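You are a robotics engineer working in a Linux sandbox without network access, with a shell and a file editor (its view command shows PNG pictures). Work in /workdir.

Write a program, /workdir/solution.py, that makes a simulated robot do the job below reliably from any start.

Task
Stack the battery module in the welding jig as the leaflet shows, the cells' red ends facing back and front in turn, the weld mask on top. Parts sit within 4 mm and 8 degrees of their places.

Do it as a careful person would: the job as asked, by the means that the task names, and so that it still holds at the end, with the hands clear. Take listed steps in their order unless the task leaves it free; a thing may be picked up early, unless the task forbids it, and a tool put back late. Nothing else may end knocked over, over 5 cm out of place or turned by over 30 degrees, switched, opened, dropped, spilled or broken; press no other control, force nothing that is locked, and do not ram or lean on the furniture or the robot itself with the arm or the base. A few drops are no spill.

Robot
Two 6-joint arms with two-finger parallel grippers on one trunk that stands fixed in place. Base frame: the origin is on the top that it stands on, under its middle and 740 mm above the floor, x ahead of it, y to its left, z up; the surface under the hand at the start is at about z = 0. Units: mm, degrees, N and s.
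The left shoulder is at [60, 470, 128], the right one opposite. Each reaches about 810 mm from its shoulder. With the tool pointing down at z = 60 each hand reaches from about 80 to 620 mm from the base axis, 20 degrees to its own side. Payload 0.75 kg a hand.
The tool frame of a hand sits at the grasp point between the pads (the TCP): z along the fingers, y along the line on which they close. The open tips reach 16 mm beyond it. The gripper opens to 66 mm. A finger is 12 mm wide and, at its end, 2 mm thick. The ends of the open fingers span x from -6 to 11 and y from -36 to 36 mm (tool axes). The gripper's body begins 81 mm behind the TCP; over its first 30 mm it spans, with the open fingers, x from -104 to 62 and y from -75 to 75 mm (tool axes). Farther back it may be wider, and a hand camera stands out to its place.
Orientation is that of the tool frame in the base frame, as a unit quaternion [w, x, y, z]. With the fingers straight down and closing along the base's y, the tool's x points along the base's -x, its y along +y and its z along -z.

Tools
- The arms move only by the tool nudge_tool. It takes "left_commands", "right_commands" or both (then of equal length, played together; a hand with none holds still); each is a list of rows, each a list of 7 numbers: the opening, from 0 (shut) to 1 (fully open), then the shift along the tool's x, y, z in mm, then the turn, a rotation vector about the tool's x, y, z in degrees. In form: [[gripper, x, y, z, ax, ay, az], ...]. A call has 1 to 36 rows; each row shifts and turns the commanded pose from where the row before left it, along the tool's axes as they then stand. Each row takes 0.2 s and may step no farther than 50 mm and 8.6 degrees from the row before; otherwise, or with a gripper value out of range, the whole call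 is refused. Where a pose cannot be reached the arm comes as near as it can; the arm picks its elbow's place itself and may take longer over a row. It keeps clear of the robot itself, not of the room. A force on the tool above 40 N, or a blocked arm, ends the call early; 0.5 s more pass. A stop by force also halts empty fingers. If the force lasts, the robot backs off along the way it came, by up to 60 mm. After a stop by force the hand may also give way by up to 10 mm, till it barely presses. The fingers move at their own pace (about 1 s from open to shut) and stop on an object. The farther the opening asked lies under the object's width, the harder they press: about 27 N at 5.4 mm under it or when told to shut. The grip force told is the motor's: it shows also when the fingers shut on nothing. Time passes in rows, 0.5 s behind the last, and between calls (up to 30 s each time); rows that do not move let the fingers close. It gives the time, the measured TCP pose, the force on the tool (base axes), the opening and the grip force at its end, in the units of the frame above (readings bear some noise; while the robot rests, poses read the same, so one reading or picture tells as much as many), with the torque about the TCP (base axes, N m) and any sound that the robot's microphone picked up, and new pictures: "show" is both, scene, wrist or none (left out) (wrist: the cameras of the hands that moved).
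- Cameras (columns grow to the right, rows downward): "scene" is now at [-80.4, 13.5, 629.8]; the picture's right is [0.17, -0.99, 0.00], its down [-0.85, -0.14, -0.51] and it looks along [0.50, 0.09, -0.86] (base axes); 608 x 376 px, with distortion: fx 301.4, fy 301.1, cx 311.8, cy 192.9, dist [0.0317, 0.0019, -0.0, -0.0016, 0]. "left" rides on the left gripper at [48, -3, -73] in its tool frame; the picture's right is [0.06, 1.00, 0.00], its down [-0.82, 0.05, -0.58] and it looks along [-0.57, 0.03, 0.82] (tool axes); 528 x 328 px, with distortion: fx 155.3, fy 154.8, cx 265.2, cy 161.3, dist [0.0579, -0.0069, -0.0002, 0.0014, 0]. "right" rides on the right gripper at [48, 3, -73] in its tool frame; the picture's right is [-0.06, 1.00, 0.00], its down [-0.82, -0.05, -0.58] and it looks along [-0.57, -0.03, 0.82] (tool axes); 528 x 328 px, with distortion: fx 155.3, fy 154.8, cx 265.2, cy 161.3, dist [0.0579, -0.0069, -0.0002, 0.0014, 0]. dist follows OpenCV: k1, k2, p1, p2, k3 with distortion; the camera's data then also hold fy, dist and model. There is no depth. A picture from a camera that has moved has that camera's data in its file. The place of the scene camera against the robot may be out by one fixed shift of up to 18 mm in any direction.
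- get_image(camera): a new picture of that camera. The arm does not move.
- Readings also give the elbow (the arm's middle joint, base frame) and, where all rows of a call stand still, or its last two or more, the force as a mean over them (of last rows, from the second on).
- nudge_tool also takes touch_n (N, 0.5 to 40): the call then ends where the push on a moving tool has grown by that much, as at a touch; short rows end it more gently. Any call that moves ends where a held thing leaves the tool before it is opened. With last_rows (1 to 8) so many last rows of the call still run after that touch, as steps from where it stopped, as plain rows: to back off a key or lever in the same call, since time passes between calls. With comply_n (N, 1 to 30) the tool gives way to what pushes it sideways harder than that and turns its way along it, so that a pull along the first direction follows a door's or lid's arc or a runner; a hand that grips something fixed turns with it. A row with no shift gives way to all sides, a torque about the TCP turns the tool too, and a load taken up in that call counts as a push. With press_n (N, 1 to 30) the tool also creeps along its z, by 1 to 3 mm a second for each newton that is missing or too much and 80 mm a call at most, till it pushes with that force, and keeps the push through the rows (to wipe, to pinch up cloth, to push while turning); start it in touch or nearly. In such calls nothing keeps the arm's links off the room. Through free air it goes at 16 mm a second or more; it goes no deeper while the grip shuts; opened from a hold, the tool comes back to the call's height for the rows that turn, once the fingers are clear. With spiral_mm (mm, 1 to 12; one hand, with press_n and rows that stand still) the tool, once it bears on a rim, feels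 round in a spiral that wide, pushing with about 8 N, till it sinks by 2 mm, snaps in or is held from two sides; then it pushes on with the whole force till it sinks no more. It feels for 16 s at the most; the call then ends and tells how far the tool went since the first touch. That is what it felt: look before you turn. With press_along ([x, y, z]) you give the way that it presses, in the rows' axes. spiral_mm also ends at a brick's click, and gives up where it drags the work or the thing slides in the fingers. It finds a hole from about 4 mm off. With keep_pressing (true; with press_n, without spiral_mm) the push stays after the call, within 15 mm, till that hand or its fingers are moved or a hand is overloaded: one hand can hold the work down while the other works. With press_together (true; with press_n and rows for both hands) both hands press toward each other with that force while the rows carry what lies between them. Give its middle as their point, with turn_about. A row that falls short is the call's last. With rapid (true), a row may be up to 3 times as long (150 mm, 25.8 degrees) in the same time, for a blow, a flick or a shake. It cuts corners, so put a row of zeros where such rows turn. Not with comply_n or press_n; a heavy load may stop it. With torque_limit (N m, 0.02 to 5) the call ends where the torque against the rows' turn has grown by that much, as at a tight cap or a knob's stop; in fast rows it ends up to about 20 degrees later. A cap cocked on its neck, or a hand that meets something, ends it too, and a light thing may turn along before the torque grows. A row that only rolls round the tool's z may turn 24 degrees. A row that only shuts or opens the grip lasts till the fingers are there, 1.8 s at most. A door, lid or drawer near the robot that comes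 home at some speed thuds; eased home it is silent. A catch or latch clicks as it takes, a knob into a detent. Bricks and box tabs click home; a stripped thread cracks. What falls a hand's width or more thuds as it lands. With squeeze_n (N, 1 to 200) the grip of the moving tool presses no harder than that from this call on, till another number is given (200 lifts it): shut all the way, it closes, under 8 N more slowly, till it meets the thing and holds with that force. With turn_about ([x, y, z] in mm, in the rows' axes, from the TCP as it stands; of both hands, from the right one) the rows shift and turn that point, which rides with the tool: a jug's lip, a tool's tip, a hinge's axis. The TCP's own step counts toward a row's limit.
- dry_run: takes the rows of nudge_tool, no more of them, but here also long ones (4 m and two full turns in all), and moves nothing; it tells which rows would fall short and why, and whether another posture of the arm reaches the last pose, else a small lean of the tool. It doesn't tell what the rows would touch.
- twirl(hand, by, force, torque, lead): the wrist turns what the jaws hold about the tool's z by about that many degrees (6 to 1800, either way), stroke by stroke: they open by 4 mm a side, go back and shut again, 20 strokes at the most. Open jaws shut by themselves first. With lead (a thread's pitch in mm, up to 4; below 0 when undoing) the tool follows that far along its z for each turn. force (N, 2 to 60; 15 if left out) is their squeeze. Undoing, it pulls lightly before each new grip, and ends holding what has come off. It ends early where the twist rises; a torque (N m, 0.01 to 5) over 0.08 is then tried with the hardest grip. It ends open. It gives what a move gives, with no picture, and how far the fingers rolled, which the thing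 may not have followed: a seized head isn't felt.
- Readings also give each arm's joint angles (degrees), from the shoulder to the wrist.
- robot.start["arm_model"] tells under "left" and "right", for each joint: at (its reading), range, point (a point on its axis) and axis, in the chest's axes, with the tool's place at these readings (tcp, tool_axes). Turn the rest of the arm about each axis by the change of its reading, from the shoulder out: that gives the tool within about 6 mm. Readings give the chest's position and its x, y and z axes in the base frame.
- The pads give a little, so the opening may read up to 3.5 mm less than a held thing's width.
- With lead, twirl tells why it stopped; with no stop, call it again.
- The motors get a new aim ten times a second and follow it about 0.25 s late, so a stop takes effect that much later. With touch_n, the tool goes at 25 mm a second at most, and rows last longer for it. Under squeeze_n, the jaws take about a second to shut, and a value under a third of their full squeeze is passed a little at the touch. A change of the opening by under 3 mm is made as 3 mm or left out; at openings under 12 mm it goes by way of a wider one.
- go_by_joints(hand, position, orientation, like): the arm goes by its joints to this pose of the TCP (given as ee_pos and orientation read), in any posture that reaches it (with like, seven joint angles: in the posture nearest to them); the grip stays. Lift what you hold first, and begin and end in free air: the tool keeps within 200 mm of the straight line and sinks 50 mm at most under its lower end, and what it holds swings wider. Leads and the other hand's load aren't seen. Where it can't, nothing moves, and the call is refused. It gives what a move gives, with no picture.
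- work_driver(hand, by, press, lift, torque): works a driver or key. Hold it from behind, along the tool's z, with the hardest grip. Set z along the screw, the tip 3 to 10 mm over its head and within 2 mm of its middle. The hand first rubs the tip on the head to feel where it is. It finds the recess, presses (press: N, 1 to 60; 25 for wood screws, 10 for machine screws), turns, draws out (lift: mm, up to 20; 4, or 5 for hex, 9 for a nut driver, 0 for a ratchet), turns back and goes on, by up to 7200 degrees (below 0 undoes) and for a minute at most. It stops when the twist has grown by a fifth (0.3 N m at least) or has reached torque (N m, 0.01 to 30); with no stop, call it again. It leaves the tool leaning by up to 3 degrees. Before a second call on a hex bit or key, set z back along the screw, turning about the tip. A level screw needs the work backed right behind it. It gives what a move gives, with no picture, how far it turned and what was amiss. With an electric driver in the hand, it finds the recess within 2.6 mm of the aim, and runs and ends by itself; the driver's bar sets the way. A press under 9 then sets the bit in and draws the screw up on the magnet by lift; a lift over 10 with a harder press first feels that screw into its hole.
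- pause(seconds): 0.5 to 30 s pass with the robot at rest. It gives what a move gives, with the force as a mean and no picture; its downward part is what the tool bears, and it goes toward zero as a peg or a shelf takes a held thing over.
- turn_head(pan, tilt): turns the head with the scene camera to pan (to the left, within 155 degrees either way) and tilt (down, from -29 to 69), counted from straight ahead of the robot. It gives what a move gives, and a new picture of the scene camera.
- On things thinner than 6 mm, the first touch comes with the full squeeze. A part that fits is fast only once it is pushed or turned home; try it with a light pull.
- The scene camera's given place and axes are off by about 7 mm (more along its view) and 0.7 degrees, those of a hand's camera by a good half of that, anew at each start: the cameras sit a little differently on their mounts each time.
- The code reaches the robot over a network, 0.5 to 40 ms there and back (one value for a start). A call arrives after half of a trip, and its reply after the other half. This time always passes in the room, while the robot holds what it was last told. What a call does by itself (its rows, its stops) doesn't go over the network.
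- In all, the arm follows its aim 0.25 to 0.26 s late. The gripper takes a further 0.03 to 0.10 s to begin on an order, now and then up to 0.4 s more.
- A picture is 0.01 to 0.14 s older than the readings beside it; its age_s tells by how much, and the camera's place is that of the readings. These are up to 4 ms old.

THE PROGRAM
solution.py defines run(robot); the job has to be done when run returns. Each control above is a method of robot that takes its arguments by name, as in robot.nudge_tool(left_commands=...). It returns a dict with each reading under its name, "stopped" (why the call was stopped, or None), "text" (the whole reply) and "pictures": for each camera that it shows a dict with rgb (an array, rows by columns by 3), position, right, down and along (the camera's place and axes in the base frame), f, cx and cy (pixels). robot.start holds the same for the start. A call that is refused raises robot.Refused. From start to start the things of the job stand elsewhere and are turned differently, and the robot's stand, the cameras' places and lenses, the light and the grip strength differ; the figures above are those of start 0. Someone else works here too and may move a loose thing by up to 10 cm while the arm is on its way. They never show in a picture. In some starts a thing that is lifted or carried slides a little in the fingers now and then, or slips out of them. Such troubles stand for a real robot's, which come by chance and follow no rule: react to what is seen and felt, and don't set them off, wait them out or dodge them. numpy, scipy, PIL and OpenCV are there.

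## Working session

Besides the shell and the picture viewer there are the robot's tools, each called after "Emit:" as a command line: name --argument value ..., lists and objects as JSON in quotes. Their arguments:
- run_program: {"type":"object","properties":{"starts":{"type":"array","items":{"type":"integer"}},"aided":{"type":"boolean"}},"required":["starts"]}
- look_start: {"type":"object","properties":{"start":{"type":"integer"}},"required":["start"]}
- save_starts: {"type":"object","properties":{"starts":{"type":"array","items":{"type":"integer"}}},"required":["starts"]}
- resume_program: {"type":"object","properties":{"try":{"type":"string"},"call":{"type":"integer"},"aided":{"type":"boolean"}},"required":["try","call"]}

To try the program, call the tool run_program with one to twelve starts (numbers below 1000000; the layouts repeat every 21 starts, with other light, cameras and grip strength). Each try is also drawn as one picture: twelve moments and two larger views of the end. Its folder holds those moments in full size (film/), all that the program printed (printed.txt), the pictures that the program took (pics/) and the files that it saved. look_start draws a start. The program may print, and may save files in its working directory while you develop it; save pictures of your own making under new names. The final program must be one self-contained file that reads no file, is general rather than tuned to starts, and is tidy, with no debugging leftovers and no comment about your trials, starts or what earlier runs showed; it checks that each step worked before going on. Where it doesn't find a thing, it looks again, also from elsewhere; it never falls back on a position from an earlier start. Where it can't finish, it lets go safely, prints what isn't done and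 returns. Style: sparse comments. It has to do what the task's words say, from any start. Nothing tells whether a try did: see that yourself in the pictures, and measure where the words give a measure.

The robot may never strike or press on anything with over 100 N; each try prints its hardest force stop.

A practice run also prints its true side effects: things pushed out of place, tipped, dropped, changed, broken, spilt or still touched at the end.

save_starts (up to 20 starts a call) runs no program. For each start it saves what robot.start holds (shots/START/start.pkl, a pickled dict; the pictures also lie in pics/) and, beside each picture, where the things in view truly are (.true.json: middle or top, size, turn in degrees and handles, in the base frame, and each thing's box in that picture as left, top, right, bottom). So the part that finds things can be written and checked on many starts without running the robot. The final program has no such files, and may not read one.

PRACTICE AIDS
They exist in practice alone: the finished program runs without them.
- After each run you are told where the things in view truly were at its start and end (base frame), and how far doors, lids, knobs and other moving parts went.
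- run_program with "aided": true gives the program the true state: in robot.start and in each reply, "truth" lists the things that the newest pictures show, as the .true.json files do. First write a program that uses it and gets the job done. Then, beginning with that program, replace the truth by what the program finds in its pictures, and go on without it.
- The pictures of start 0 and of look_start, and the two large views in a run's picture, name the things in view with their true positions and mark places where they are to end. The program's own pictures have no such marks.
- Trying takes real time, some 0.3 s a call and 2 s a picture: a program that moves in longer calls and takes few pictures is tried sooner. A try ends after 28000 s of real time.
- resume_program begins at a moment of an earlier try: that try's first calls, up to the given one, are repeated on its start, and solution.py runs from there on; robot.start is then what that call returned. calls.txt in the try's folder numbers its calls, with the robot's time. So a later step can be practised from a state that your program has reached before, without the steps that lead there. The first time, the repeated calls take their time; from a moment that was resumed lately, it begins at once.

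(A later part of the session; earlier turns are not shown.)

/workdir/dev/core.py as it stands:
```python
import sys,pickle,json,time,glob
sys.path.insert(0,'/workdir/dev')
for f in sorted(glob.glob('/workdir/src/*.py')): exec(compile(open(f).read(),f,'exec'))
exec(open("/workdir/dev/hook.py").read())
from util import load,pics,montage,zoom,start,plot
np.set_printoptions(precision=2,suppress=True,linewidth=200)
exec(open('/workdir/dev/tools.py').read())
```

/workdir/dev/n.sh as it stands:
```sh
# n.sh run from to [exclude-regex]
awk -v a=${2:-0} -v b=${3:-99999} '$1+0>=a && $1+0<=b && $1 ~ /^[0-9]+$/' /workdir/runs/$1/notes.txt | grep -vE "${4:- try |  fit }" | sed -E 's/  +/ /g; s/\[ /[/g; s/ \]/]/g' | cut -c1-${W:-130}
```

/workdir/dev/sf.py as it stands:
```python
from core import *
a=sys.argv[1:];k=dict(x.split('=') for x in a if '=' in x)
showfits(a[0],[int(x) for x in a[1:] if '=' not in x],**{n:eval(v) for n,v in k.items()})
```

View /workdir/pics/a.png

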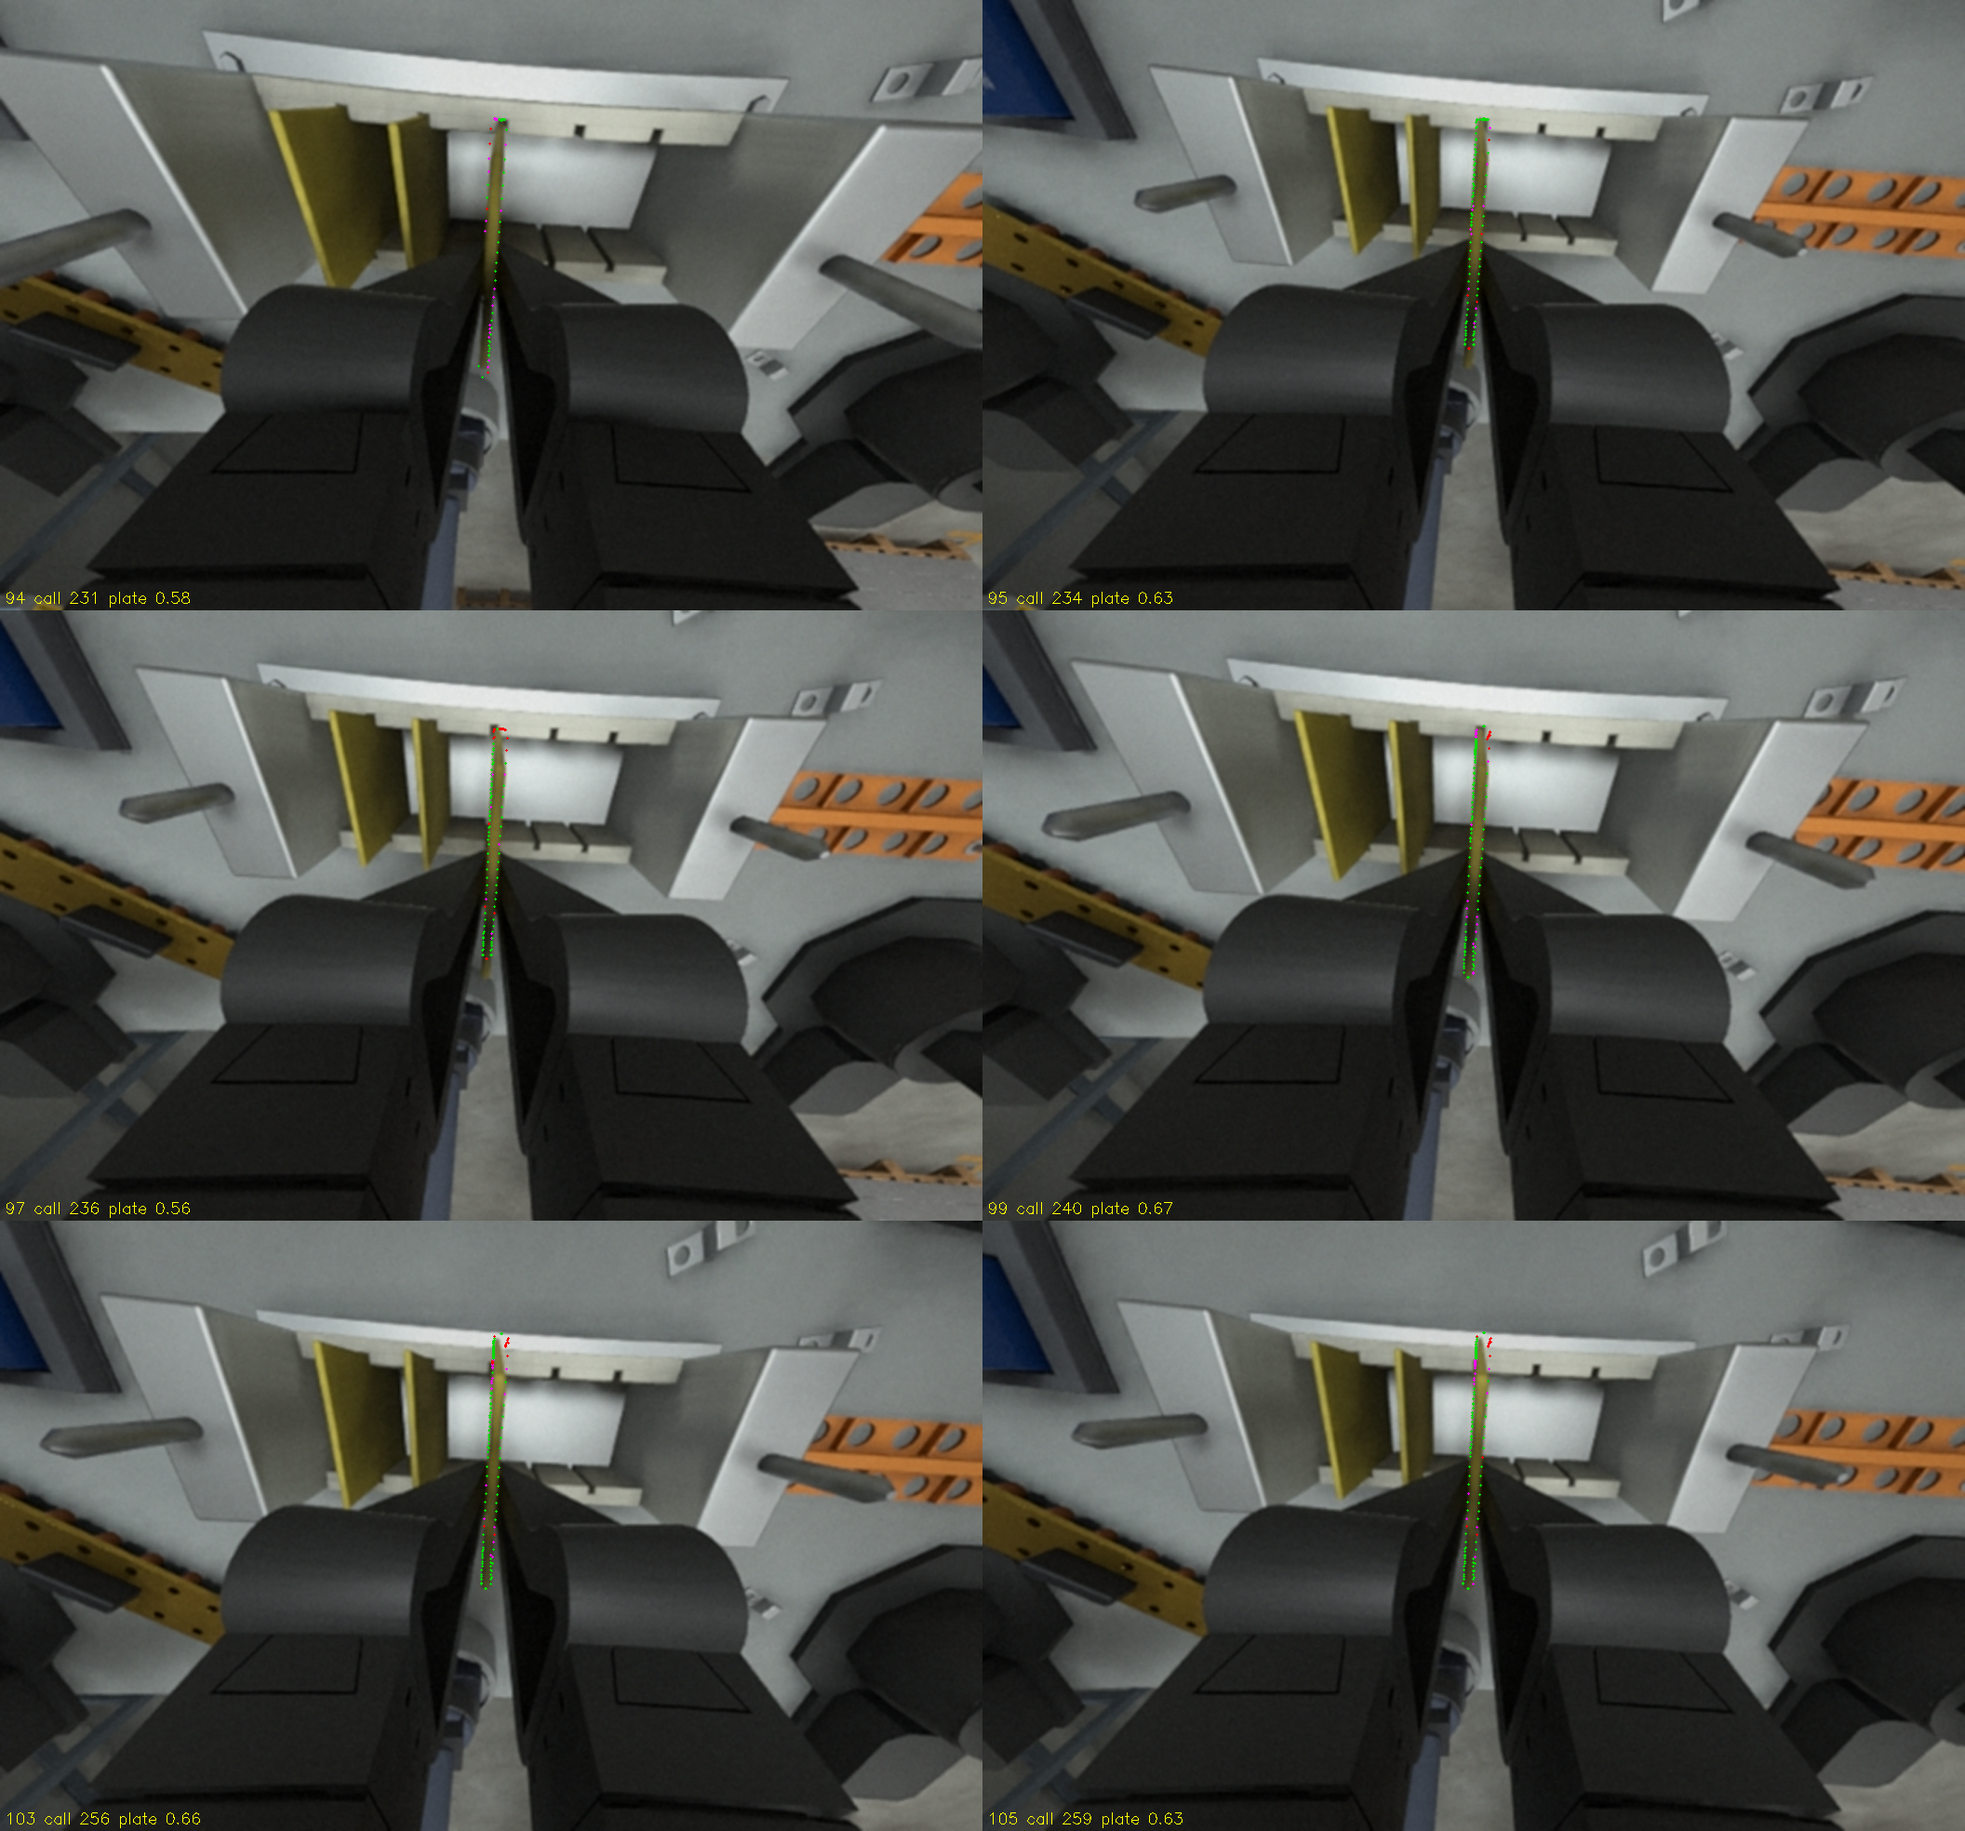

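```bash
cd /workdir/dev; cat hook.py; cat t_oor.py; cat tools.py | head -60
```

```text
import pickle, time, traceback, os
np.set_printoptions(precision=1, suppress=True, linewidth=200)
CALLS, NOTES, FITS, ARMS = [], [], [], []
def note(*a):
    s = f'{len(CALLS)} ' + ' '.join(f'{x:.2f}' if isinstance(x, (float, np.floating)) else str(x) for x in a)
    NOTES.append(s)
def note_fit(view, thing, fit):
    d = untwist(inv(fit.guess) @ fit.T)
    r = dict(call=view.call, cam=getattr(view.source, 'hand', 'scene'), kind=thing.kind, held=bool(thing.holder), score=fit.score, seen=fit.seen, T=fit.T, guess=fit.guess,
             prior=fit.prior, cov=fit.cov, C=view.T.copy(), width=view.width, mount=view.mount, others=[(next(k for k, v in SHAPES.items() if v is s), T) for s, T in fit.others],
             hidden=np.packbits(view.hidden))
    if hasattr(fit, 'edges'): r.update(uv=fit.edges.uv.astype('float32'), offset=fit.offset.astype('float32'))
    FITS.append(r)
    note('  fit', len(FITS) - 1, thing.kind, 'held' if thing.holder else '', fit.score, int(fit.seen), d, 'chi', float(np.sqrt(d @ np.linalg.solve(fit.prior, d))))
def note_arm(arm):
    ARMS.append(dict(call=len(CALLS), hand=arm.hand, q=arm.q.copy(), command=np.array(arm.command), side=arm.side.copy(), band=arm.band.copy(), tool=arm.tool()))
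import io
class Saver(pickle.Pickler):
    def persistent_id(self, o):
        if isinstance(o, type) and globals().get(o.__name__) is o: return ('cls', o.__name__)
        if isinstance(o, Shape): return ('shape', next(k for k, v in SHAPES.items() if v is o))
        if isinstance(o, Grip): return ('grip', next((k, v.grips.index(o)) for k, v in SHAPES.items() if o in v.grips))
        if isinstance(o, Recorder) or type(o).__name__ == 'Fake': return ('robot', 0)
def checkpoint(job):
    f = io.BytesIO(); Saver(f).dump(job); STATES[len(CALLS)] = f.getvalue(); note('checkpoint', len(job.todo))
def restore(data, robot):
    class Loader(pickle.Unpickler):
        def persistent_load(self, p): return globals()[p[1]] if p[0] == 'cls' else SHAPES[p[1]] if p[0] == 'shape' else SHAPES[p[1][0]].grips[p[1][1]] if p[0] == 'grip' else robot
    return Loader(io.BytesIO(data)).load()
STATES = {}
class Recorder:
    def __init__(self, robot):
        self.inner, self.start, self.Refused = robot, robot.start, robot.Refused
    def __getattr__(self, name):
        f = getattr(self.inner, name)
        def call(**k):
            r = f(**k)
            d = {a: b for a, b in r.items() if a not in ('pictures',)}
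            d['pictures'] = {c: {a: b for a, b in p.items() if a != 'rgb'} for c, p in r.get('pictures', {}).items()}
            CALLS.append((name, k, d))
            if r.get('stopped'): note('STOPPED', r['stopped'])
            return r
        return call
def dev_run(robot, main):
    t = time.time(); c = time.process_time()
    try:
        main(Recorder(robot))
    except Exception:
        note(traceback.format_exc()); print(traceback.format_exc()[-120:])
    print('calls', len(CALLS), 'wall', int(time.time() - t), 'cpu', int(time.process_time() - c))
    open('notes.txt', 'w').write('\n'.join(NOTES) + '\n')
    start = dict(robot.start); start['pictures'] = {c: {a: b for a, b in p.items() if a != 'rgb'} for c, p in start.get('pictures', {}).items()}
    pickle.dump(dict(calls=CALLS, fits=FITS, arms=ARMS, start=start, states=STATES), open('log.pkl', 'wb'))
from core import *
for run in sys.argv[1:]:
    L=load(run);print(run)
    for a in L['arms']:
        n,k,d=L['calls'][a['call']-1]
        why=d['stopped'] or next((key for key in d if 'out of reach' in key),None)
        if why: print(a['call'],a['hand'][0],len(k[a['hand']+'_commands']),'q',a['q'].round(),'cmd',a['command'].round(),untwist(a['tool'])[:3].round(),(why+' '+str(d.get(why,'')))[-110:])
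def draw(view,fits,s=3,crop=None,guess=False):
    im=np.clip(view.rgb,0,255).astype('uint8').copy()
    im[view.hidden>0]=im[view.hidden>0]//2+np.array([0,50,0],'uint8')
    im=cv2.resize(im,None,fx=s,fy=s,interpolation=cv2.INTER_CUBIC)
    for f in fits:
        if guess:
            for u in Edges(view,f.shape,f.guess,f.others).uv: cv2.circle(im,tuple(np.round((u+.5)*s-.5).astype(int).tolist()),0,(0,255,255),-1)
        if not hasattr(f,'edges'): continue
        for u,r in zip(f.edges.uv,f.offset):
            c=(255,0,0) if np.isnan(r) else (0,200,0) if abs(r)<.5 else (255,0,255)
            cv2.circle(im,tuple(np.round((u+.5)*s-.5).astype(int).tolist()),1,c,-1)
    if crop: im=im[int(crop[1]*s):int((crop[1]+crop[3])*s),int(crop[0]*s):int((crop[0]+crop[2])*s)]
    return im
def geomfit(build,g,free,items,iters=4,verbose=True,reach=2.5):
    """items: list of [view,T,prior,others]; joint refinement of geometry parameters and poses (priors stay at the first T)"""
    counts=[];orig=Shape.count
    def rec(self,n): c=orig(self,n);counts.append(c);return c
    g=dict(g);T0=[it[1] for it in items]
    for it in range(iters):
        counts.clear();Shape.count=rec;S=build(g);dS=[]
        for k in free:
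            c=iter(counts);Shape.count=lambda self,n:next(c)
            dS.append(build({**g,k:g[k]+.01}))
        Shape.count=orig
        H=np.eye(len(free))*.02;b=np.zeros(len(free));fits=[]
        for item,Tp in zip(items,T0):
            v,T,prior,others=item[:4]
            f=Fit(v,S,Tp,prior,others,wide=True);fits.append(f)
            if f.score<.15: continue
            item[1]=f.T;e=Edges(v,S,f.T,others);d,sure=e.match(np.full(len(e.uv),reach if it<iters-2 else 1.5))
            Jg=[]
            for s2 in dS:
                dX=(s2.point-S.point)[e.idx]/.01;dr=(s2.radius-S.radius)[e.idx]/.01
                rad=S.radius[e.idx];dX=dX+(e.X-S.point[e.idx])*(dr/np.where(rad==0,1,rad))[:,None]
                Jg.append((e.J[:,:3]*dX).sum(1))
            Jg=np.array(Jg).T;w=e.weight*sure/(1+(d/.6)**2);w*=min(1,150/w.sum())/.49
            info=np.linalg.inv(prior+1e-8*np.eye(6));x0=untwist(inv(Tp)@f.T)
            A=e.J.T@(e.J*w[:,None])+info;B=e.J.T@(Jg*w[:,None])
            H+=Jg.T@(Jg*w[:,None])-B.T@np.linalg.solve(A,B);b+=Jg.T@(w*d)-B.T@np.linalg.solve(A,e.J.T@(w*d)-info@x0)
        x=np.linalg.solve(H,b);sd=np.sqrt(np.diag(np.linalg.inv(H)))
        for k,dx in zip(free,x): g[k]+=dx
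        if verbose and it in(0,iters-1): print(' '.join(f'{k}={g[k]:.2f}({s:.2f})' for k,s in zip(free,sd)));print('  scores',np.array([f.score for f in fits]))
    return g,fits
def views():
    out={}
    for k,d in pickle.load(open('/workdir/dev/views.pkl','rb')).items():
        v=View.__new__(View);v.__dict__=d;out[k]=v
    return out
def ortho(v,T,z,w,h,s):
    """top-down resampling about frame T at height z; image right=-y, up=+x"""
    a,b=np.meshgrid(-(np.arange(w*s)/s-w/2),-(np.arange(h*s)/s-h/2));X=apply(T,np.stack([b,a,a*0+z],-1))
    im=np.clip(cv2.remap(v.rgb,v.pixels(X).astype('float32'),None,cv2.INTER_CUBIC),0,255).astype('uint8')
    for y in range(-(w//20)*10,w//2,10): cv2.line(im,(int((w/2-y)*s),0),(int((w/2-y)*s),10 if y%50 else 20),(255,0,255),1)
    for x in range(-(h//20)*10,h//2,10): cv2.line(im,(0,int((h/2-x)*s)),(10 if x%50 else 20,int((h/2-x)*s)),(255,0,255),1)
    return im
def tri(*obs):
    A=np.zeros((3,3));b=np.zeros(3)
    for v,uv in obs:
        d=v.rays(uv)[0];d/=norm(d);P=np.eye(3)-np.outer(d,d);A+=P;b+=P@v.T[:3,3]
    return np.linalg.solve(A,b)
```

```bash
cd /workdir; W=190 bash dev/n.sh 028_start31 462 610 'try' | cut -c1-190 | grep -v "fit .* jig" | head -70
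```

```text
472 STOPPED stopped in row 22 (left hand): the held thing left the tool; the commanded pose is now the measured one
475 TROUBLE the left arm stopped: stopped in row 22 (left hand): the held thing left the tool; the commanded pose is now the measured one
478 leads cell 0.78 [117.2 38.]
486 fit 206 cell 0.68 108 [1.2 -1. -0.2 -2. 3.8 -1.8] chi 2.20
486 fit 207 cell 0.68 97 [0.5 -4.7 0.5 0.3 -0. -0.8] chi 2.86
486 fit 208 cell 0.64 99 [-0.8 -1.1 -2.4 -0.2 -0. -0.5] chi 2.23
486 tumble 0.84 False [99.3 71.7 26.9] [-1. -0. -0.]
588 carry cell left [153.4 67.3 27.6 -125. 3.3 123.2] lean 120.00 27.60 0.00 True
590 fit 209 cell 0.64 82 [4.4 0.2 0.7 0.1 0.6 -0.3] chi 2.61
592 fit 210 cell 0.63 78 [-0.8 -0.1 -0.1 -0.1 -0. -0.1] chi 1.38
592 turned round cell 0.64 0.66
592 TROUBLE the cell faces the other way
603 TROUBLE no hand can bring the cell to its place
603 TROUBLE no hand can bring the cell to its place
603 TROUBLE no hand can bring the cell to its place
603 TROUBLE no hand can bring the cell to its place
603 TROUBLE no hand can bring the cell to its place
```

```bash
cd /workdir/dev; python t_oor.py 028_start67 028_start49 028_start43; python sf.py 028_start31 206 207 209 210 s=2 cols=2; sed -n 20,70p ../src/d_models.py; sed -n 110,140p ../src/d_models.py
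```

```text
028_start67
48 r 28 q [ 95. -11. 138. -12.  85. -17.] cmd [-11.  -2. 126.  -0.  66.  -2.] [  87. -328.   91.] ched as far as the arm can row 3 (row 3: the arm would meet the robot's body; short by 8.0 mm and 0.0 degrees)
028_start49
1109 l 6 q [ 21. -27. 152.   2.  57. -80.] cmd [ 21. -25. 153.   3.  54. -80.] [211. 407.  51.] ched as far as the arm can row 4 (row 4: the arm would meet the robot's body; short by 3.0 mm and 0.0 degrees)
1139 l 6 q [ 17. -27. 152.   3.  57. -84.] cmd [ 17. -25. 154.   3.  54. -85.] [212. 417.  51.] ched as far as the arm can row 4 (row 4: the arm would meet the robot's body; short by 4.0 mm and 0.0 degrees)
1158 l 2 q [ 25. -26. 152.   3.  56. -77.] cmd [ 25. -24. 153.   3.  54. -76.] [209. 395.  48.] ched as far as the arm can row 1 (row 1: the arm would meet the robot's body; short by 3.0 mm and 0.0 degrees)
028_start43
830 r 20 q [ 50. -19. 143.   8.  81. -11.] cmd [ 51. -11. 148.   9.  68. -12.] [ 122. -355.   85.] ed as far as the arm can row 17 (row 17: the arm would meet the robot's body; short by 8.0 mm and 0.0 degrees)
863 r 5 q [ 50. -19. 143.   8.  81. -11.] cmd [ 54. -14. 149.   7.  67.   1.] [ 122. -356.   85.] ched as far as the arm can row 1 (row 1: the arm would meet the robot's body; short by 8.0 mm and 1.0 degrees)

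    A skew grip, for tight spots, comes in rolled and turned, at the pose `approach`, and lets the closing fingers turn the part.
    A rescue grip is for a part that has fallen over."""

    def __init__(self, T, cost, thick, gap, release, roll=0, yaw=0, rescue=False):
        tips = pose(apply(T, TIPS))
        self.T, self.approach = T, tips @ pose(R=rot([0, 0, yaw]) @ T[:3, :3] @ rot([roll, 0, 0])) @ pose(-TIPS)
        self.skew, self.rescue, self.lean = np.hypot(roll, yaw), rescue, tilt_of(T @ pose(R=DOWN))
        self.cost, self.rise = cost + abs(roll) / 3 + abs(yaw) / 6, 12 if self.skew else 30
        self.thick, self.least, self.gap, self.release = thick, max(thick - 4.5, .6), gap, release

    def way_in(self, T):
        """For a part at pose T: the tool's pose, and the direction it comes from in the base and in the part's frame."""
        if not self.rescue:
            return flat(T) @ self.approach, UP, UP
        tool = T @ self.approach
        up = unit(UP - tool[2, 1] * tool[:3, 1])
        return tool, up, up @ T[:3, :3]


def grips(closing, tips, leans, spots=(0,), cost=0, **details):
    return [Grip(pose([0, spot, tips + 5 * abs(np.sin(lean * RAD))], rot([0, 0, closing + flip]) @ rot([0, -lean, 0]) @ DOWN) @ pose(-TIPS),
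                 cost + abs(lean) / 8 + abs(spot) / 20, **details) for lean in leans for flip in (0, 180) for spot in spots]


def rescue_grips(closing, spots, beyond, cost=0, **details):
    """Grips from all round a closing axis (0 for x, 1 for y, 2 for z), with the fingertips so far beyond a spot."""
    y = np.eye(3)[closing]
    z = np.roll(y, 1)
    ways = []
    for angle, flip, spot, reach in itertools.product(range(0, 360, 15), (0, 180), spots, beyond):
        T = pose(spot, rot(angle * y) @ np.c_[np.cross(y, z), y, z] @ rot([0, 0, flip])) @ pose(reach * UP - TIPS)
        lean = tilt_of(T @ pose(R=DOWN))
        ways.append(Grip(T, cost + min(lean / 30, 3) ** 2 - (reach - max(beyond)) / 3, rescue=True, **details))
    return ways


def link_grips():
    along, across = dict(thick=10, gap=24, release=16), dict(thick=14.8, gap=26, release=20, cost=4)
    ways = grips(0, 5, range(-30, 31, 10), **along) + grips(90, 7, range(-30, 31, 10), **across)
    for roll, yaw in itertools.product(range(-21, 22, 7), range(-30, 31, 10)):
        if roll or yaw:
            skew = dict(leans=range(-35, 56, 5), roll=roll, yaw=yaw)
            ways += grips(0, 5 + abs(roll) / 6, **along, **skew) + grips(90, 7 + abs(roll) / 22, **across, **skew)
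    ways += rescue_grips(1, [(0, 0, 9), (0, 0, 11)], (0, 2), **along) + rescue_grips(0, [(0, 0, 7.5)], (0, 2), **across)
    ways += rescue_grips(2, [(0, 0, 7.5)], (0, 2), **across) + rescue_grips(1, [(0, 0, 1)], (4, 7), 2, thick=48, gap=60, release=56)
    return sorted(ways, key=lambda grip: grip.cost)


LINK_GRIPS = link_grips()

def cell_shape():
    s = Shape()
    s.block(-28, 28, -13.8, 13.8, 0, 108.6, foot=True, bevel=2, trim=3)
    s.rect(10, 26.1, -11.75, 11.75, 108.8, RED)
    for x in (-STUD_X, STUD_X):
        s.ring(x, 0, 113.2, 6.6, BRIGHT, n=18)
        s.solid(x - 2.2, x + 2.2, -2.2, 2.2, 108, 120)
    s.ring(0, 0, 109, 4.1, BRIGHT, n=10)
    s.paint(lambda x, y, z: ('blue', True) if z < 80 or abs(y) > 13 else ('red', True) if x > 10 else ('blue', False))
    openings = dict(leans=(0, 10, 18), spots=(-1.5, 1.5), thick=56, gap=66, release=66)
    ways = [g for tips, cost in ((77, 0), (83, 2), (90, 4)) for g in grips(90, tips, cost=cost, **openings)]
    spots = [(0, 0, 65), (0, 0, 85)]
    ways += rescue_grips(0, spots, (3, 9), thick=56, gap=66, release=66) + rescue_grips(1, spots, (3, 12), thick=27.6, gap=42, release=38)
    return s.done(grips=ways, lies=[(90, 0, 0), (0, 90, 0)])


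def carrier_shape():
    s = Shape()
    s.solid(-30, 30, -124.6, 124.6, 0, 3)
    s.rect(-30, 30, -124.6, 124.6, 3, WARM, step=5)
    s.block(-5.1, 5.1, -102, 102, 3, 12.8, step=6)
    for e in (-1, 1):
        s.ring(0, e * PIN_Y, 3, 4.2, WARM, True, 10)
        s.ring(-STUD_X, e * PIN_Y, 4, 6.7, WARM, True, 12)
        s.block(8.5, 28.1, e * 103.7, e * 122.5, 3, 7.6, DARK if e > 0 else RED)
        s.mark((14, 22), (e * 109, e * 117), 7, 'dark' if e > 0 else 'red', .15)
        for y in BAYS:
            s.ring(e * STUD_X, y, 3, 8.25, WARM, True)
    for k, y in enumerate(SLOTS):
        e = 1 if k % 2 else -1
        s.block(e * 5.1, e * 29.3, y - 1.1, y + 1.1, 3, 9.2)
```

View /workdir/pics/a.png

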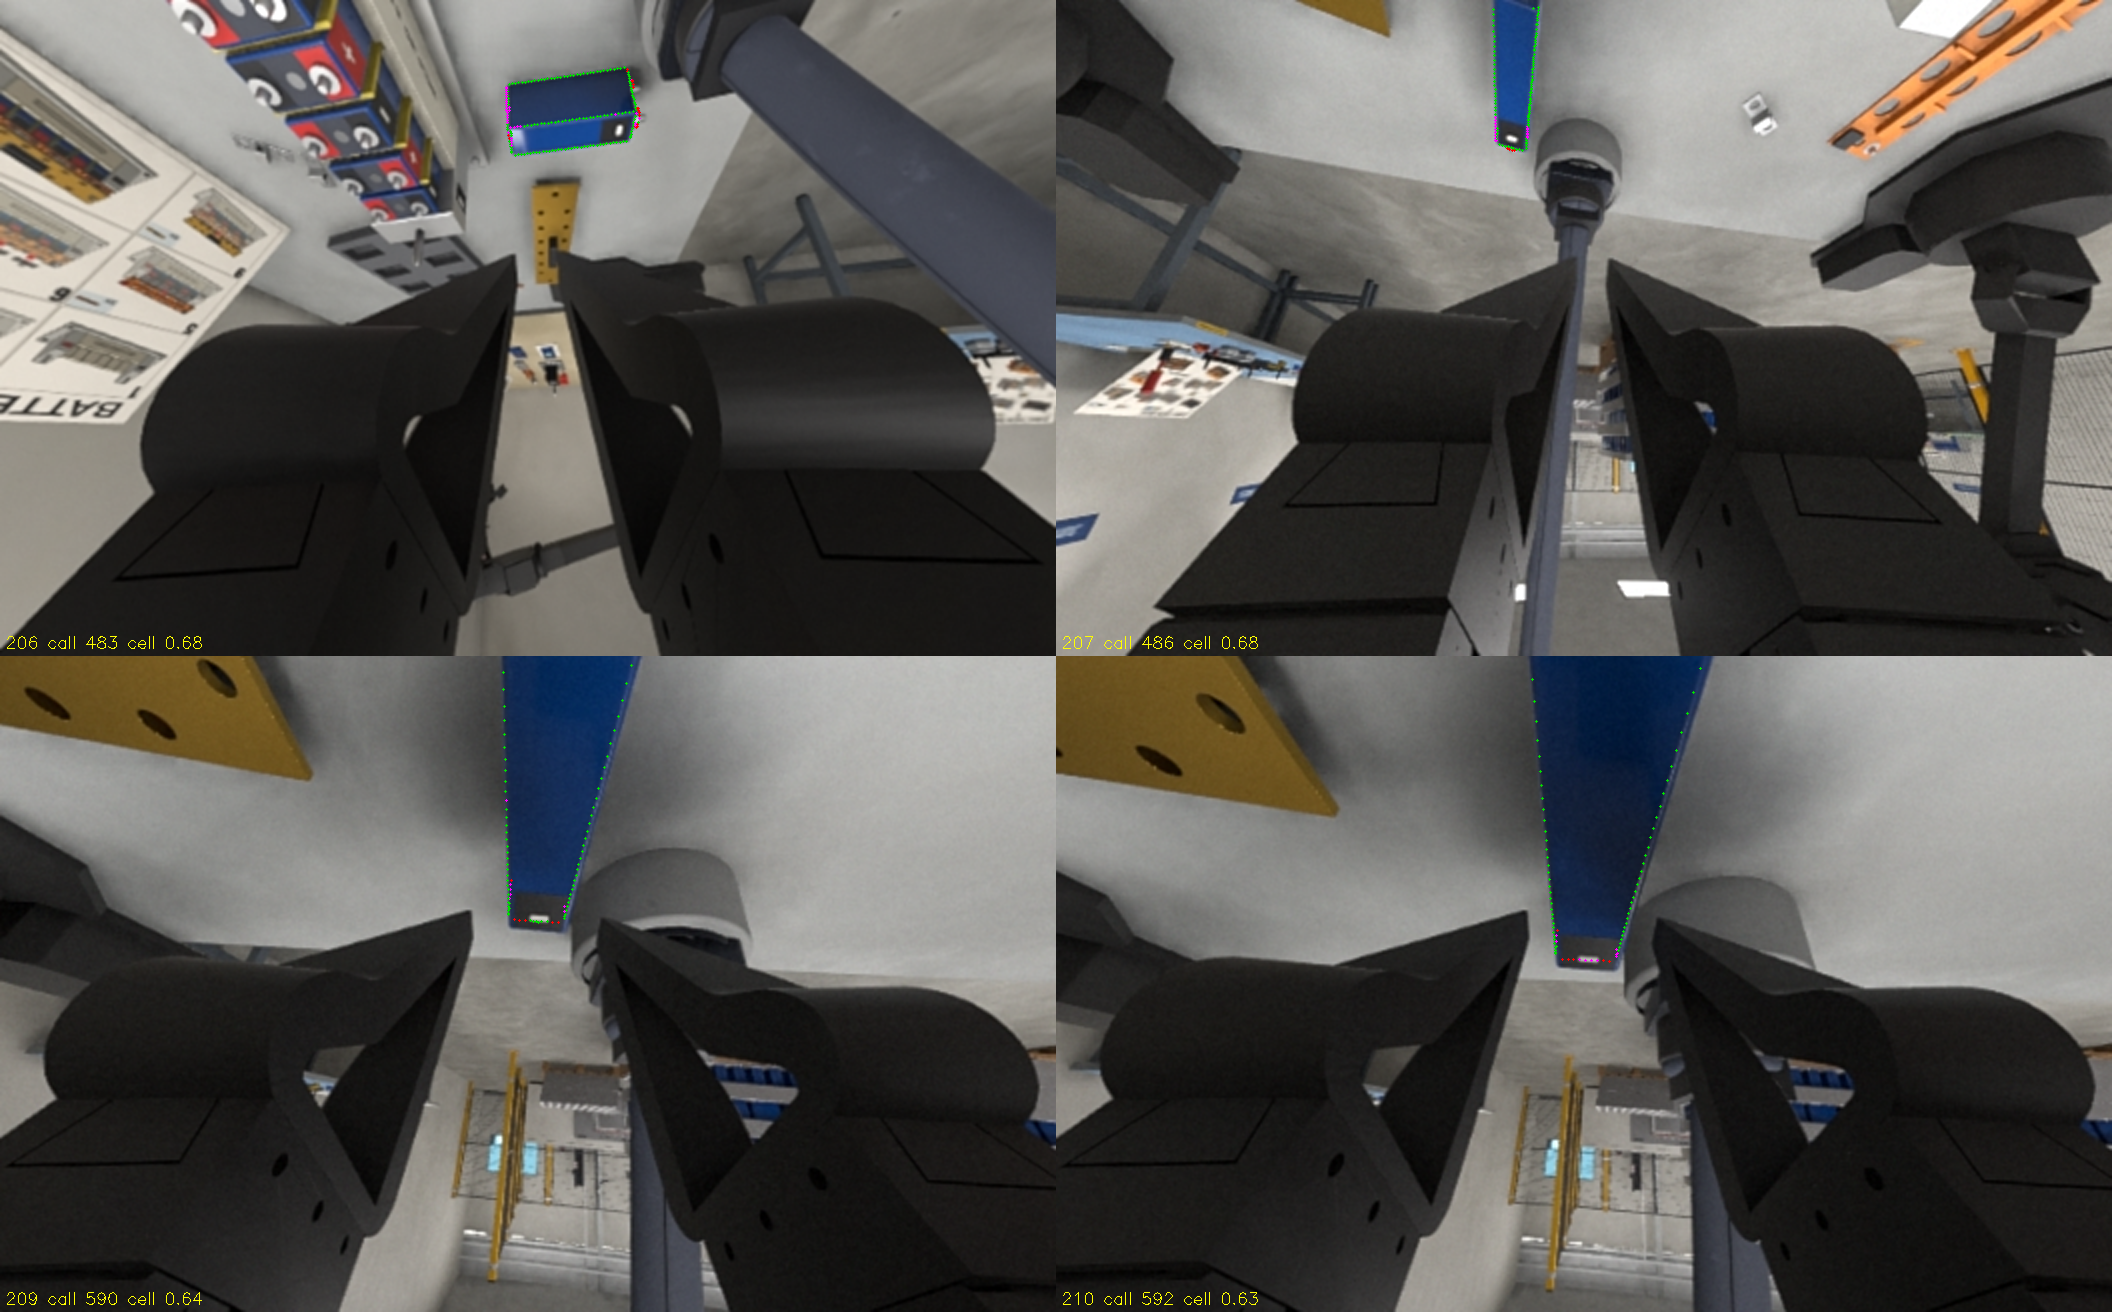

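```bash
cd /workdir; for d in runs/0{1[5-9],2[0-8]}_start*; do [ -f $d/notes.txt ] || continue; awk -v d=$(basename $d) '/ carry /{k=$3; c=$1} / put /{p=$1} /STOPPED.*left the tool|TROUBLE.*slipped out/{print d, $1, k, "carry@" c, "put@" p, substr($0,1,70)}' $d/notes.txt; done; ls runs | cut -c1-3 | sort | uniq -c | tail -16 | tr '\n' ' '; cat dev/t_slide.py
```

```text
015_start24 441 cell carry@431 put@ 441 STOPPED stopped in row 9 (left hand): the held thing left the tool
017_start26 584 carrier carry@573 put@ 584 STOPPED stopped in row 6 (right hand): the held thing left the too
023_start31 554 cell carry@511 put@ 554 STOPPED stopped in row 8 (right hand): the held thing left the too
023_start33 1432 black carry@1371 put@ 1432 STOPPED stopped in row 4 (left hand): the held thing left the too
026_start18 250 cell carry@237 put@248 250 STOPPED stopped in row 8 (left hand): the held thing left the tool
026_start3 2293 cell carry@2261 put@2289 2293 TROUBLE outer the cell slipped out
027_start31 703 carrier carry@673 put@684 703 STOPPED stopped in row 6 (right hand): the held thing left the too
027_start49 673 carrier carry@652 put@661 673 STOPPED stopped in row 6 (right hand): the held thing left the too
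027_start50 635 carrier carry@627 put@576 635 STOPPED stopped in row 7 (right hand): the held thing left the too
028_start31 472 cell carry@447 put@458 472 STOPPED stopped in row 22 (left hand): the held thing left the too
028_start57 1027 mask carry@1017 put@966 1027 STOPPED stopped in row 7 (left hand): the held thing left the too
      2 013       2 014       3 015       3 016       8 017       1 018       1 019       3 020       3 021       1 022      12 023       1 024       1 025       3 026      12 027      12 028 from core import *
import re
for run in sys.argv[1:]:
    notes=open(f'/workdir/runs/{run}/notes.txt').read().splitlines()
    L=pickle.load(open(f'/workdir/runs/{run}/log.pkl','rb'))
    out=[];stage=''
    for n in notes:
        w=n.split()
        if w[1]=='carry': stage='lift'
        if w[1]=='put': stage='way'
        if w[1]=='fit' and stage=='way' and 'held' in n: stage='hover'
        if w[1] in('peck','tipped','sink'): stage='touch'
        if w[1]=='shifted':
            v=np.array(re.search(r'\[(.*)\]',n)[1].split(),float)
            if stage!='touch' and (norm(v[:3])>3 or abs(v[4])>4): out.append(f'{w[0]} {w[2][:4]} {stage} {v[0]:.0f},{v[2]:.0f},{v[4]:.0f}°')
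        if w[1]=='TROUBLE' and ('held thing' in n or 'slipped' in n): out.append(f'{w[0]} OUT {stage}')
    g=max(d.get('right_grasp_force',0) for _,_,d in L['calls'])
    print(run[:3],run[9:],g,' | '.join(out))
```

```bash
cd /workdir; cp -r src /tmp/src_028; cat dev/ed.py; cat dev/x_par.py; cat build.py; cat dev/x_drop.py; sed -n 1,140p src/c_view.py
```

```text
def sub(f,a,b,n=1):
    f='/workdir/src/'+f.removesuffix('.py')+'.py' if '/' not in f else f
    s=open(f).read(); assert a in s,(f,a); open(f,'w').write(s.replace(a,b) if n==0 else s.replace(a,b,n))
def cut(f,a,b,new=''):
    f='/workdir/src/'+f.removesuffix('.py')+'.py' if '/' not in f else f
    s=open(f).read(); i=s.index(a); j=s.index(b,i) if b else len(s); open(f,'w').write(s[:i]+new+s[j:])
SEED=0;KINDS=['cell','link','cell','black link','link','cell','red link']
import sys,glob
src=''.join(open(f).read() for f in sorted(glob.glob('/workdir/src/*.py')))
if 'final' in sys.argv:
    src=''.join(l for l in src.splitlines(True) if not l.rstrip().endswith('#dev'))
else:
    src+='\n\n'+open('/workdir/dev/hook.py').read()+'\nreal_run=run\n'
    for f in sys.argv[1:]: src+=open(f).read()
    src+='\ndef run(robot): dev_run(robot, real_run)\n'
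open('/workdir/solution.py','w').write(src)
compile(src,'solution.py','exec');print(len(src.splitlines()),'lines')
def drop(job, arm, rng, tilt, shift, up):
    a = rng.uniform(0, 2 * np.pi); T = arm.tool(); p = apply(T, TIPS)
    for k in range(20):
        G = pose(p + [*rng.uniform(-shift, shift, 2), rng.uniform(*up)], rot(np.array([np.cos(a), np.sin(a), 0]) * rng.uniform(*tilt) * (1 - k / 20))) @ pose(-p) @ T
        a += 1
        if arm.joints_for(G, arm.q) is not None and job.clearance(arm)(G) > 5 and not job.cramped(arm, arm.joints_for(G, arm.q)): break
    job.drive(arm, G)
    note('DROP', arm.held.kind, untwist(job.world.where(arm.held)))
    arm.set_opening(min(66, arm.width + 10)); arm.set_opening(0)
    t = Trouble('dropped'); job.recover(t)

def rescue(job, t, place):
    pending = None
    for _ in range(8):
        try:
            if pending: job.recover(pending); pending = None
            if t.lost: job.refind(t)
            if t.lost: note('RESULT lost', t.kind); return
            note('STATE', t.kind, untwist(job.world.where(t)), tilt_of(job.world.where(t)))
            if upright(job.world.where(t)): note('RESULT upright', t.kind); return
            job.bring([t], place)
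        except Trouble as e:
            note('TROUBLE', e); pending = e
    note('RESULT failed', t.kind)

def real_run(robot):
    job = Job(robot); job.survey(); w = job.world; job.todo = job.steps()
    rng = np.random.default_rng(int(robot.start['left_ee_pos'][0] * 10) + SEED)
    for kind in KINDS:
        checkpoint(job)
        try:
            ways = sorted(((x, t) for t in w.known() if t.kind == kind and not t.handled for x in job.takes(t, w.where(t))[:1]), key=lambda x: x[0][0])
            if not ways: continue
            (_, arm, grip), t = ways[0]
            job.pick(arm, t, grip)
            drop(job, arm, rng, *{'cell': ((0, 25), 20, (0, 25)), 'plate': ((0, 12), 15, (0, 25))}.get(kind, ((35, 75), 10, (30, 60))))
            checkpoint(job)
            rescue(job, t, next(p for k, p in job.todo if k == kind))
        except Trouble as e:
            note('TROUBLE outer', e); job.recover(e)
    job.withdraw()


# ---------------------------------------------------------------- pictures

class View:
    """One picture; T is the camera's pose as far as it is known."""

    def __init__(self, pic):
        self.f = np.array([pic['f'], pic.get('fy', pic['f'])])
        self.c = np.array([pic['cx'], pic['cy']])
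        self.dist = np.array(pic.get('dist', [0] * 5), float)
        self.T = pose(pic['position'], rigid(np.array([pic['right'], pic['down'], pic['along']]).T))
        rgb = np.asarray(pic['rgb'], np.float32)
        self.h, self.w = rgb.shape[:2]
        self.hidden, self.mount, self.width = np.zeros((self.h, self.w), np.uint8), np.eye(4), 0.0
        px = rgb[::3, ::3].reshape(-1, 3)
        level = px.mean(1)
        grey = px[(level > np.percentile(level, 55)) & (level < 240) & (np.ptp(px, axis=1) < .3 * level)]
        self.rgb = rgb * (160 / np.maximum(np.median(grey if len(grey) > 50 else px, axis=0), 20)).astype(np.float32)
        smooth = cv2.GaussianBlur(self.rgb, (0, 0), .6)
        self.gx = cv2.Scharr(smooth, -1, 1, 0) / 32
        self.gy = cv2.Scharr(smooth, -1, 0, 1) / 32
        self.tints = None

    def project(self, X):
        z = np.maximum(X[..., 2], 1e-3)
        x, y = np.clip(X[..., 0] / z, -2.4, 2.4), np.clip(X[..., 1] / z, -2.4, 2.4)
        k1, k2, p1, p2, k3 = self.dist
        r = x * x + y * y
        s = np.minimum(r, 5.0)
        g = 1 + s * (k1 + s * (k2 + s * k3))
        return np.stack([x * g + 2 * p1 * x * y + p2 * (r + 2 * x * x),
                         y * g + p1 * (r + 2 * y * y) + 2 * p2 * x * y], -1) * self.f + self.c

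    def pixels(self, X):
        return self.project(apply(inv(self.T), X))

    def rays(self, uv):
        uv = np.asarray(uv, float).reshape(-1, 2)
        d = np.c_[(uv - self.c) / self.f, np.ones(len(uv))]
        for _ in range(12):
            d[:, :2] += .85 * (uv - self.project(d)) / self.f
        return d @ self.T[:3, :3].T

    def on_level(self, uv, z):
        d = self.rays(uv)
        return self.T[:3, 3] + d * ((z - self.T[2, 3]) / np.minimum(d[:, 2], -1e-3))[:, None]

    def between_fingers(self, C):
        X = apply(self.mount, C)
        return (np.abs(X[:, 1]) < self.width / 2 + .9) & (X[:, 2] < 8)

    def inside(self, uv, in_front=False):
        u, v = uv[..., 0], uv[..., 1]
        ok = (u > 3) & (v > 3) & (u < self.w - 4) & (v < self.h - 4)
        return ok & (in_front | (self.hidden[np.where(ok, v + .5, 0).astype(int), np.where(ok, u + .5, 0).astype(int)] == 0))

    @staticmethod
    def sample(image, uv):
        m = np.ascontiguousarray(uv.reshape(len(uv), -1, 2), np.float32)
        out = cv2.remap(image, m, None, cv2.INTER_LINEAR, borderMode=cv2.BORDER_REPLICATE)
        return out.reshape(uv.shape[:-1] + image.shape[2:])

    def tint(self, name):
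        """How much each pixel shows of a tint, from 0 to 1."""
        if self.tints is None:
            r, g, b = cv2.split(cv2.GaussianBlur(self.rgb, (0, 0), .6))
            grey, green = (r + g + b) / 3, (g - b) / (np.abs(r - b) + 3)
            warm = ramp((r - b) / (r + 25), .17, .33)
            level = cv2.medianBlur(np.clip(grey, 0, 255).astype(np.uint8), 11).astype(np.float32)
            rough = cv2.GaussianBlur(np.abs(grey - level) / (level + 30), (0, 0), 1.2)
            calm = max(np.percentile(rough, 30), .004)
            self.tints = {
                'blue': ramp((b - r) / (b + 25), .12, .3), 'yellow': warm * ramp(green, .52, .64),
                'orange': warm * ramp(green, .62, .52) * ramp(green, .06, .18), 'red': warm * ramp(green, .24, .1),
                'dark': ramp(np.maximum(r, b), 115, 80), 'busy': ramp(rough, 2.5 * calm, 2.5 * calm + .025)}
        return self.tints[name]


class Edges:
    """The edge samples of a shape that a view shows when the shape has pose T in the camera's frame."""

    def __init__(self, view, shape, T, others=(), idx=None):
        self.view = view
        eye = inv(T)[:3, 3]
        sight = eye - shape.point
        side = np.cross(shape.along, sight)
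        side /= norm(side, 1)[:, None] + 1e-9
        side *= np.sign((side * shape.out).sum(1) + 1e-6 * shape.radius + 1e-9)[:, None]
        crease = ((shape.out * sight > 0).sum(1) > 1) & (np.abs(shape.out).sum(1) > 1.9)
        out = np.where(crease[:, None], shape.out * .71, side)
        X = shape.point + (out - shape.out) * np.abs(shape.radius)[:, None]
        C = apply(T, X)
        uv = view.project(C)
        if idx is None:
            idx = np.flatnonzero((C[:, 2] > 8) & view.inside(uv, view.between_fingers(C)))
            if not shape.hollow:
                idx = idx[~blocked(eye, (X + .9 * shape.out * shape.radius[:, None])[idx], shape.boxes)]
            for other, To in others:
                back = inv(To)
                idx = idx[~blocked(back[:3, 3], apply(back, C[idx]), other.boxes, .3)]
        X, C, uv, out = X[idx], C[idx], uv[idx], out[idx]
        D = np.stack([(view.project(C + .05 * T[:3, i]) - uv) / .05 for i in range(3)], -1)
        t = np.einsum('nij,nj->ni', D, shape.along[idx])
        stretch = norm(t, 1) + 1e-9
        n = np.c_[t[:, 1], -t[:, 0]] / stretch[:, None]
        n *= np.where(np.einsum('ni,nij,nj->n', n, D, out) < 0, -1, 1)[:, None]
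        self.kind = np.where(crease[idx], ANY, shape.kind[idx])
        self.weight = shape.weight[idx] * np.minimum(1, stretch * shape.step / 2.5) * np.where(crease[idx], .4, 1)
        self.J2 = np.concatenate([D, np.cross(X[:, None], D) * RAD], 2)
        self.J = np.einsum('ni,nij->nj', n, self.J2)
        self.idx, self.X, self.uv, self.n = idx, X, uv, n

    def response(self, uv, keep=slice(None)):
        """Strength of the expected edge at uv (samples by places by 2)."""
        n, kind = self.n[keep].astype(np.float32), self.kind[keep]
        gx, gy = View.sample(self.view.gx, uv), View.sample(self.view.gy, uv)
        nx, ny = n[:, 0, None, None], n[:, 1, None, None]
        across, beside = gx * nx + gy * ny, gx * ny - gy * nx
        w = CHANNEL[kind][:, None]
        free = (kind == ANY)[:, None]
        a = np.where(free, np.sqrt((across ** 2).mean(2)), -(across * w).sum(2))
        b = np.where(free, np.sqrt((beside ** 2).mean(2)), np.abs((beside * w).sum(2)))
        return np.maximum(a, 0), b

    def match(self, reach):
        """Offset along each normal to the likeliest edge, and how sure it is."""
        s = np.arange(-np.ceil(reach.max() + 1), np.ceil(reach.max() + 1) + .1, .5)
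        a, b = self.response(self.uv[:, None] + s[None, :, None] * self.n[:, None])
        a = cv2.GaussianBlur(a.astype(np.float32), (5, 1), .8)
        mid = a[:, 1:-1]
        good = np.maximum(mid - .8 * b[:, 1:-1] - 1, 0)
        sure = good / (good + 4) * ((mid > a[:, :-2]) & (mid >= a[:, 2:]))
        k = (sure * np.exp(-2 * (s[1:-1] / reach[:, None]) ** 2)).argmax(1)
        i = np.arange(len(k))
        lo, top, hi = a[i, k], a[i, k + 1], a[i, k + 2]
        d = s[k + 1] + .25 * np.clip((hi - lo) / np.maximum(2 * top - lo - hi, 1e-6), -1, 1)
        return d, sure[i, k] * (np.abs(d) < reach)
```

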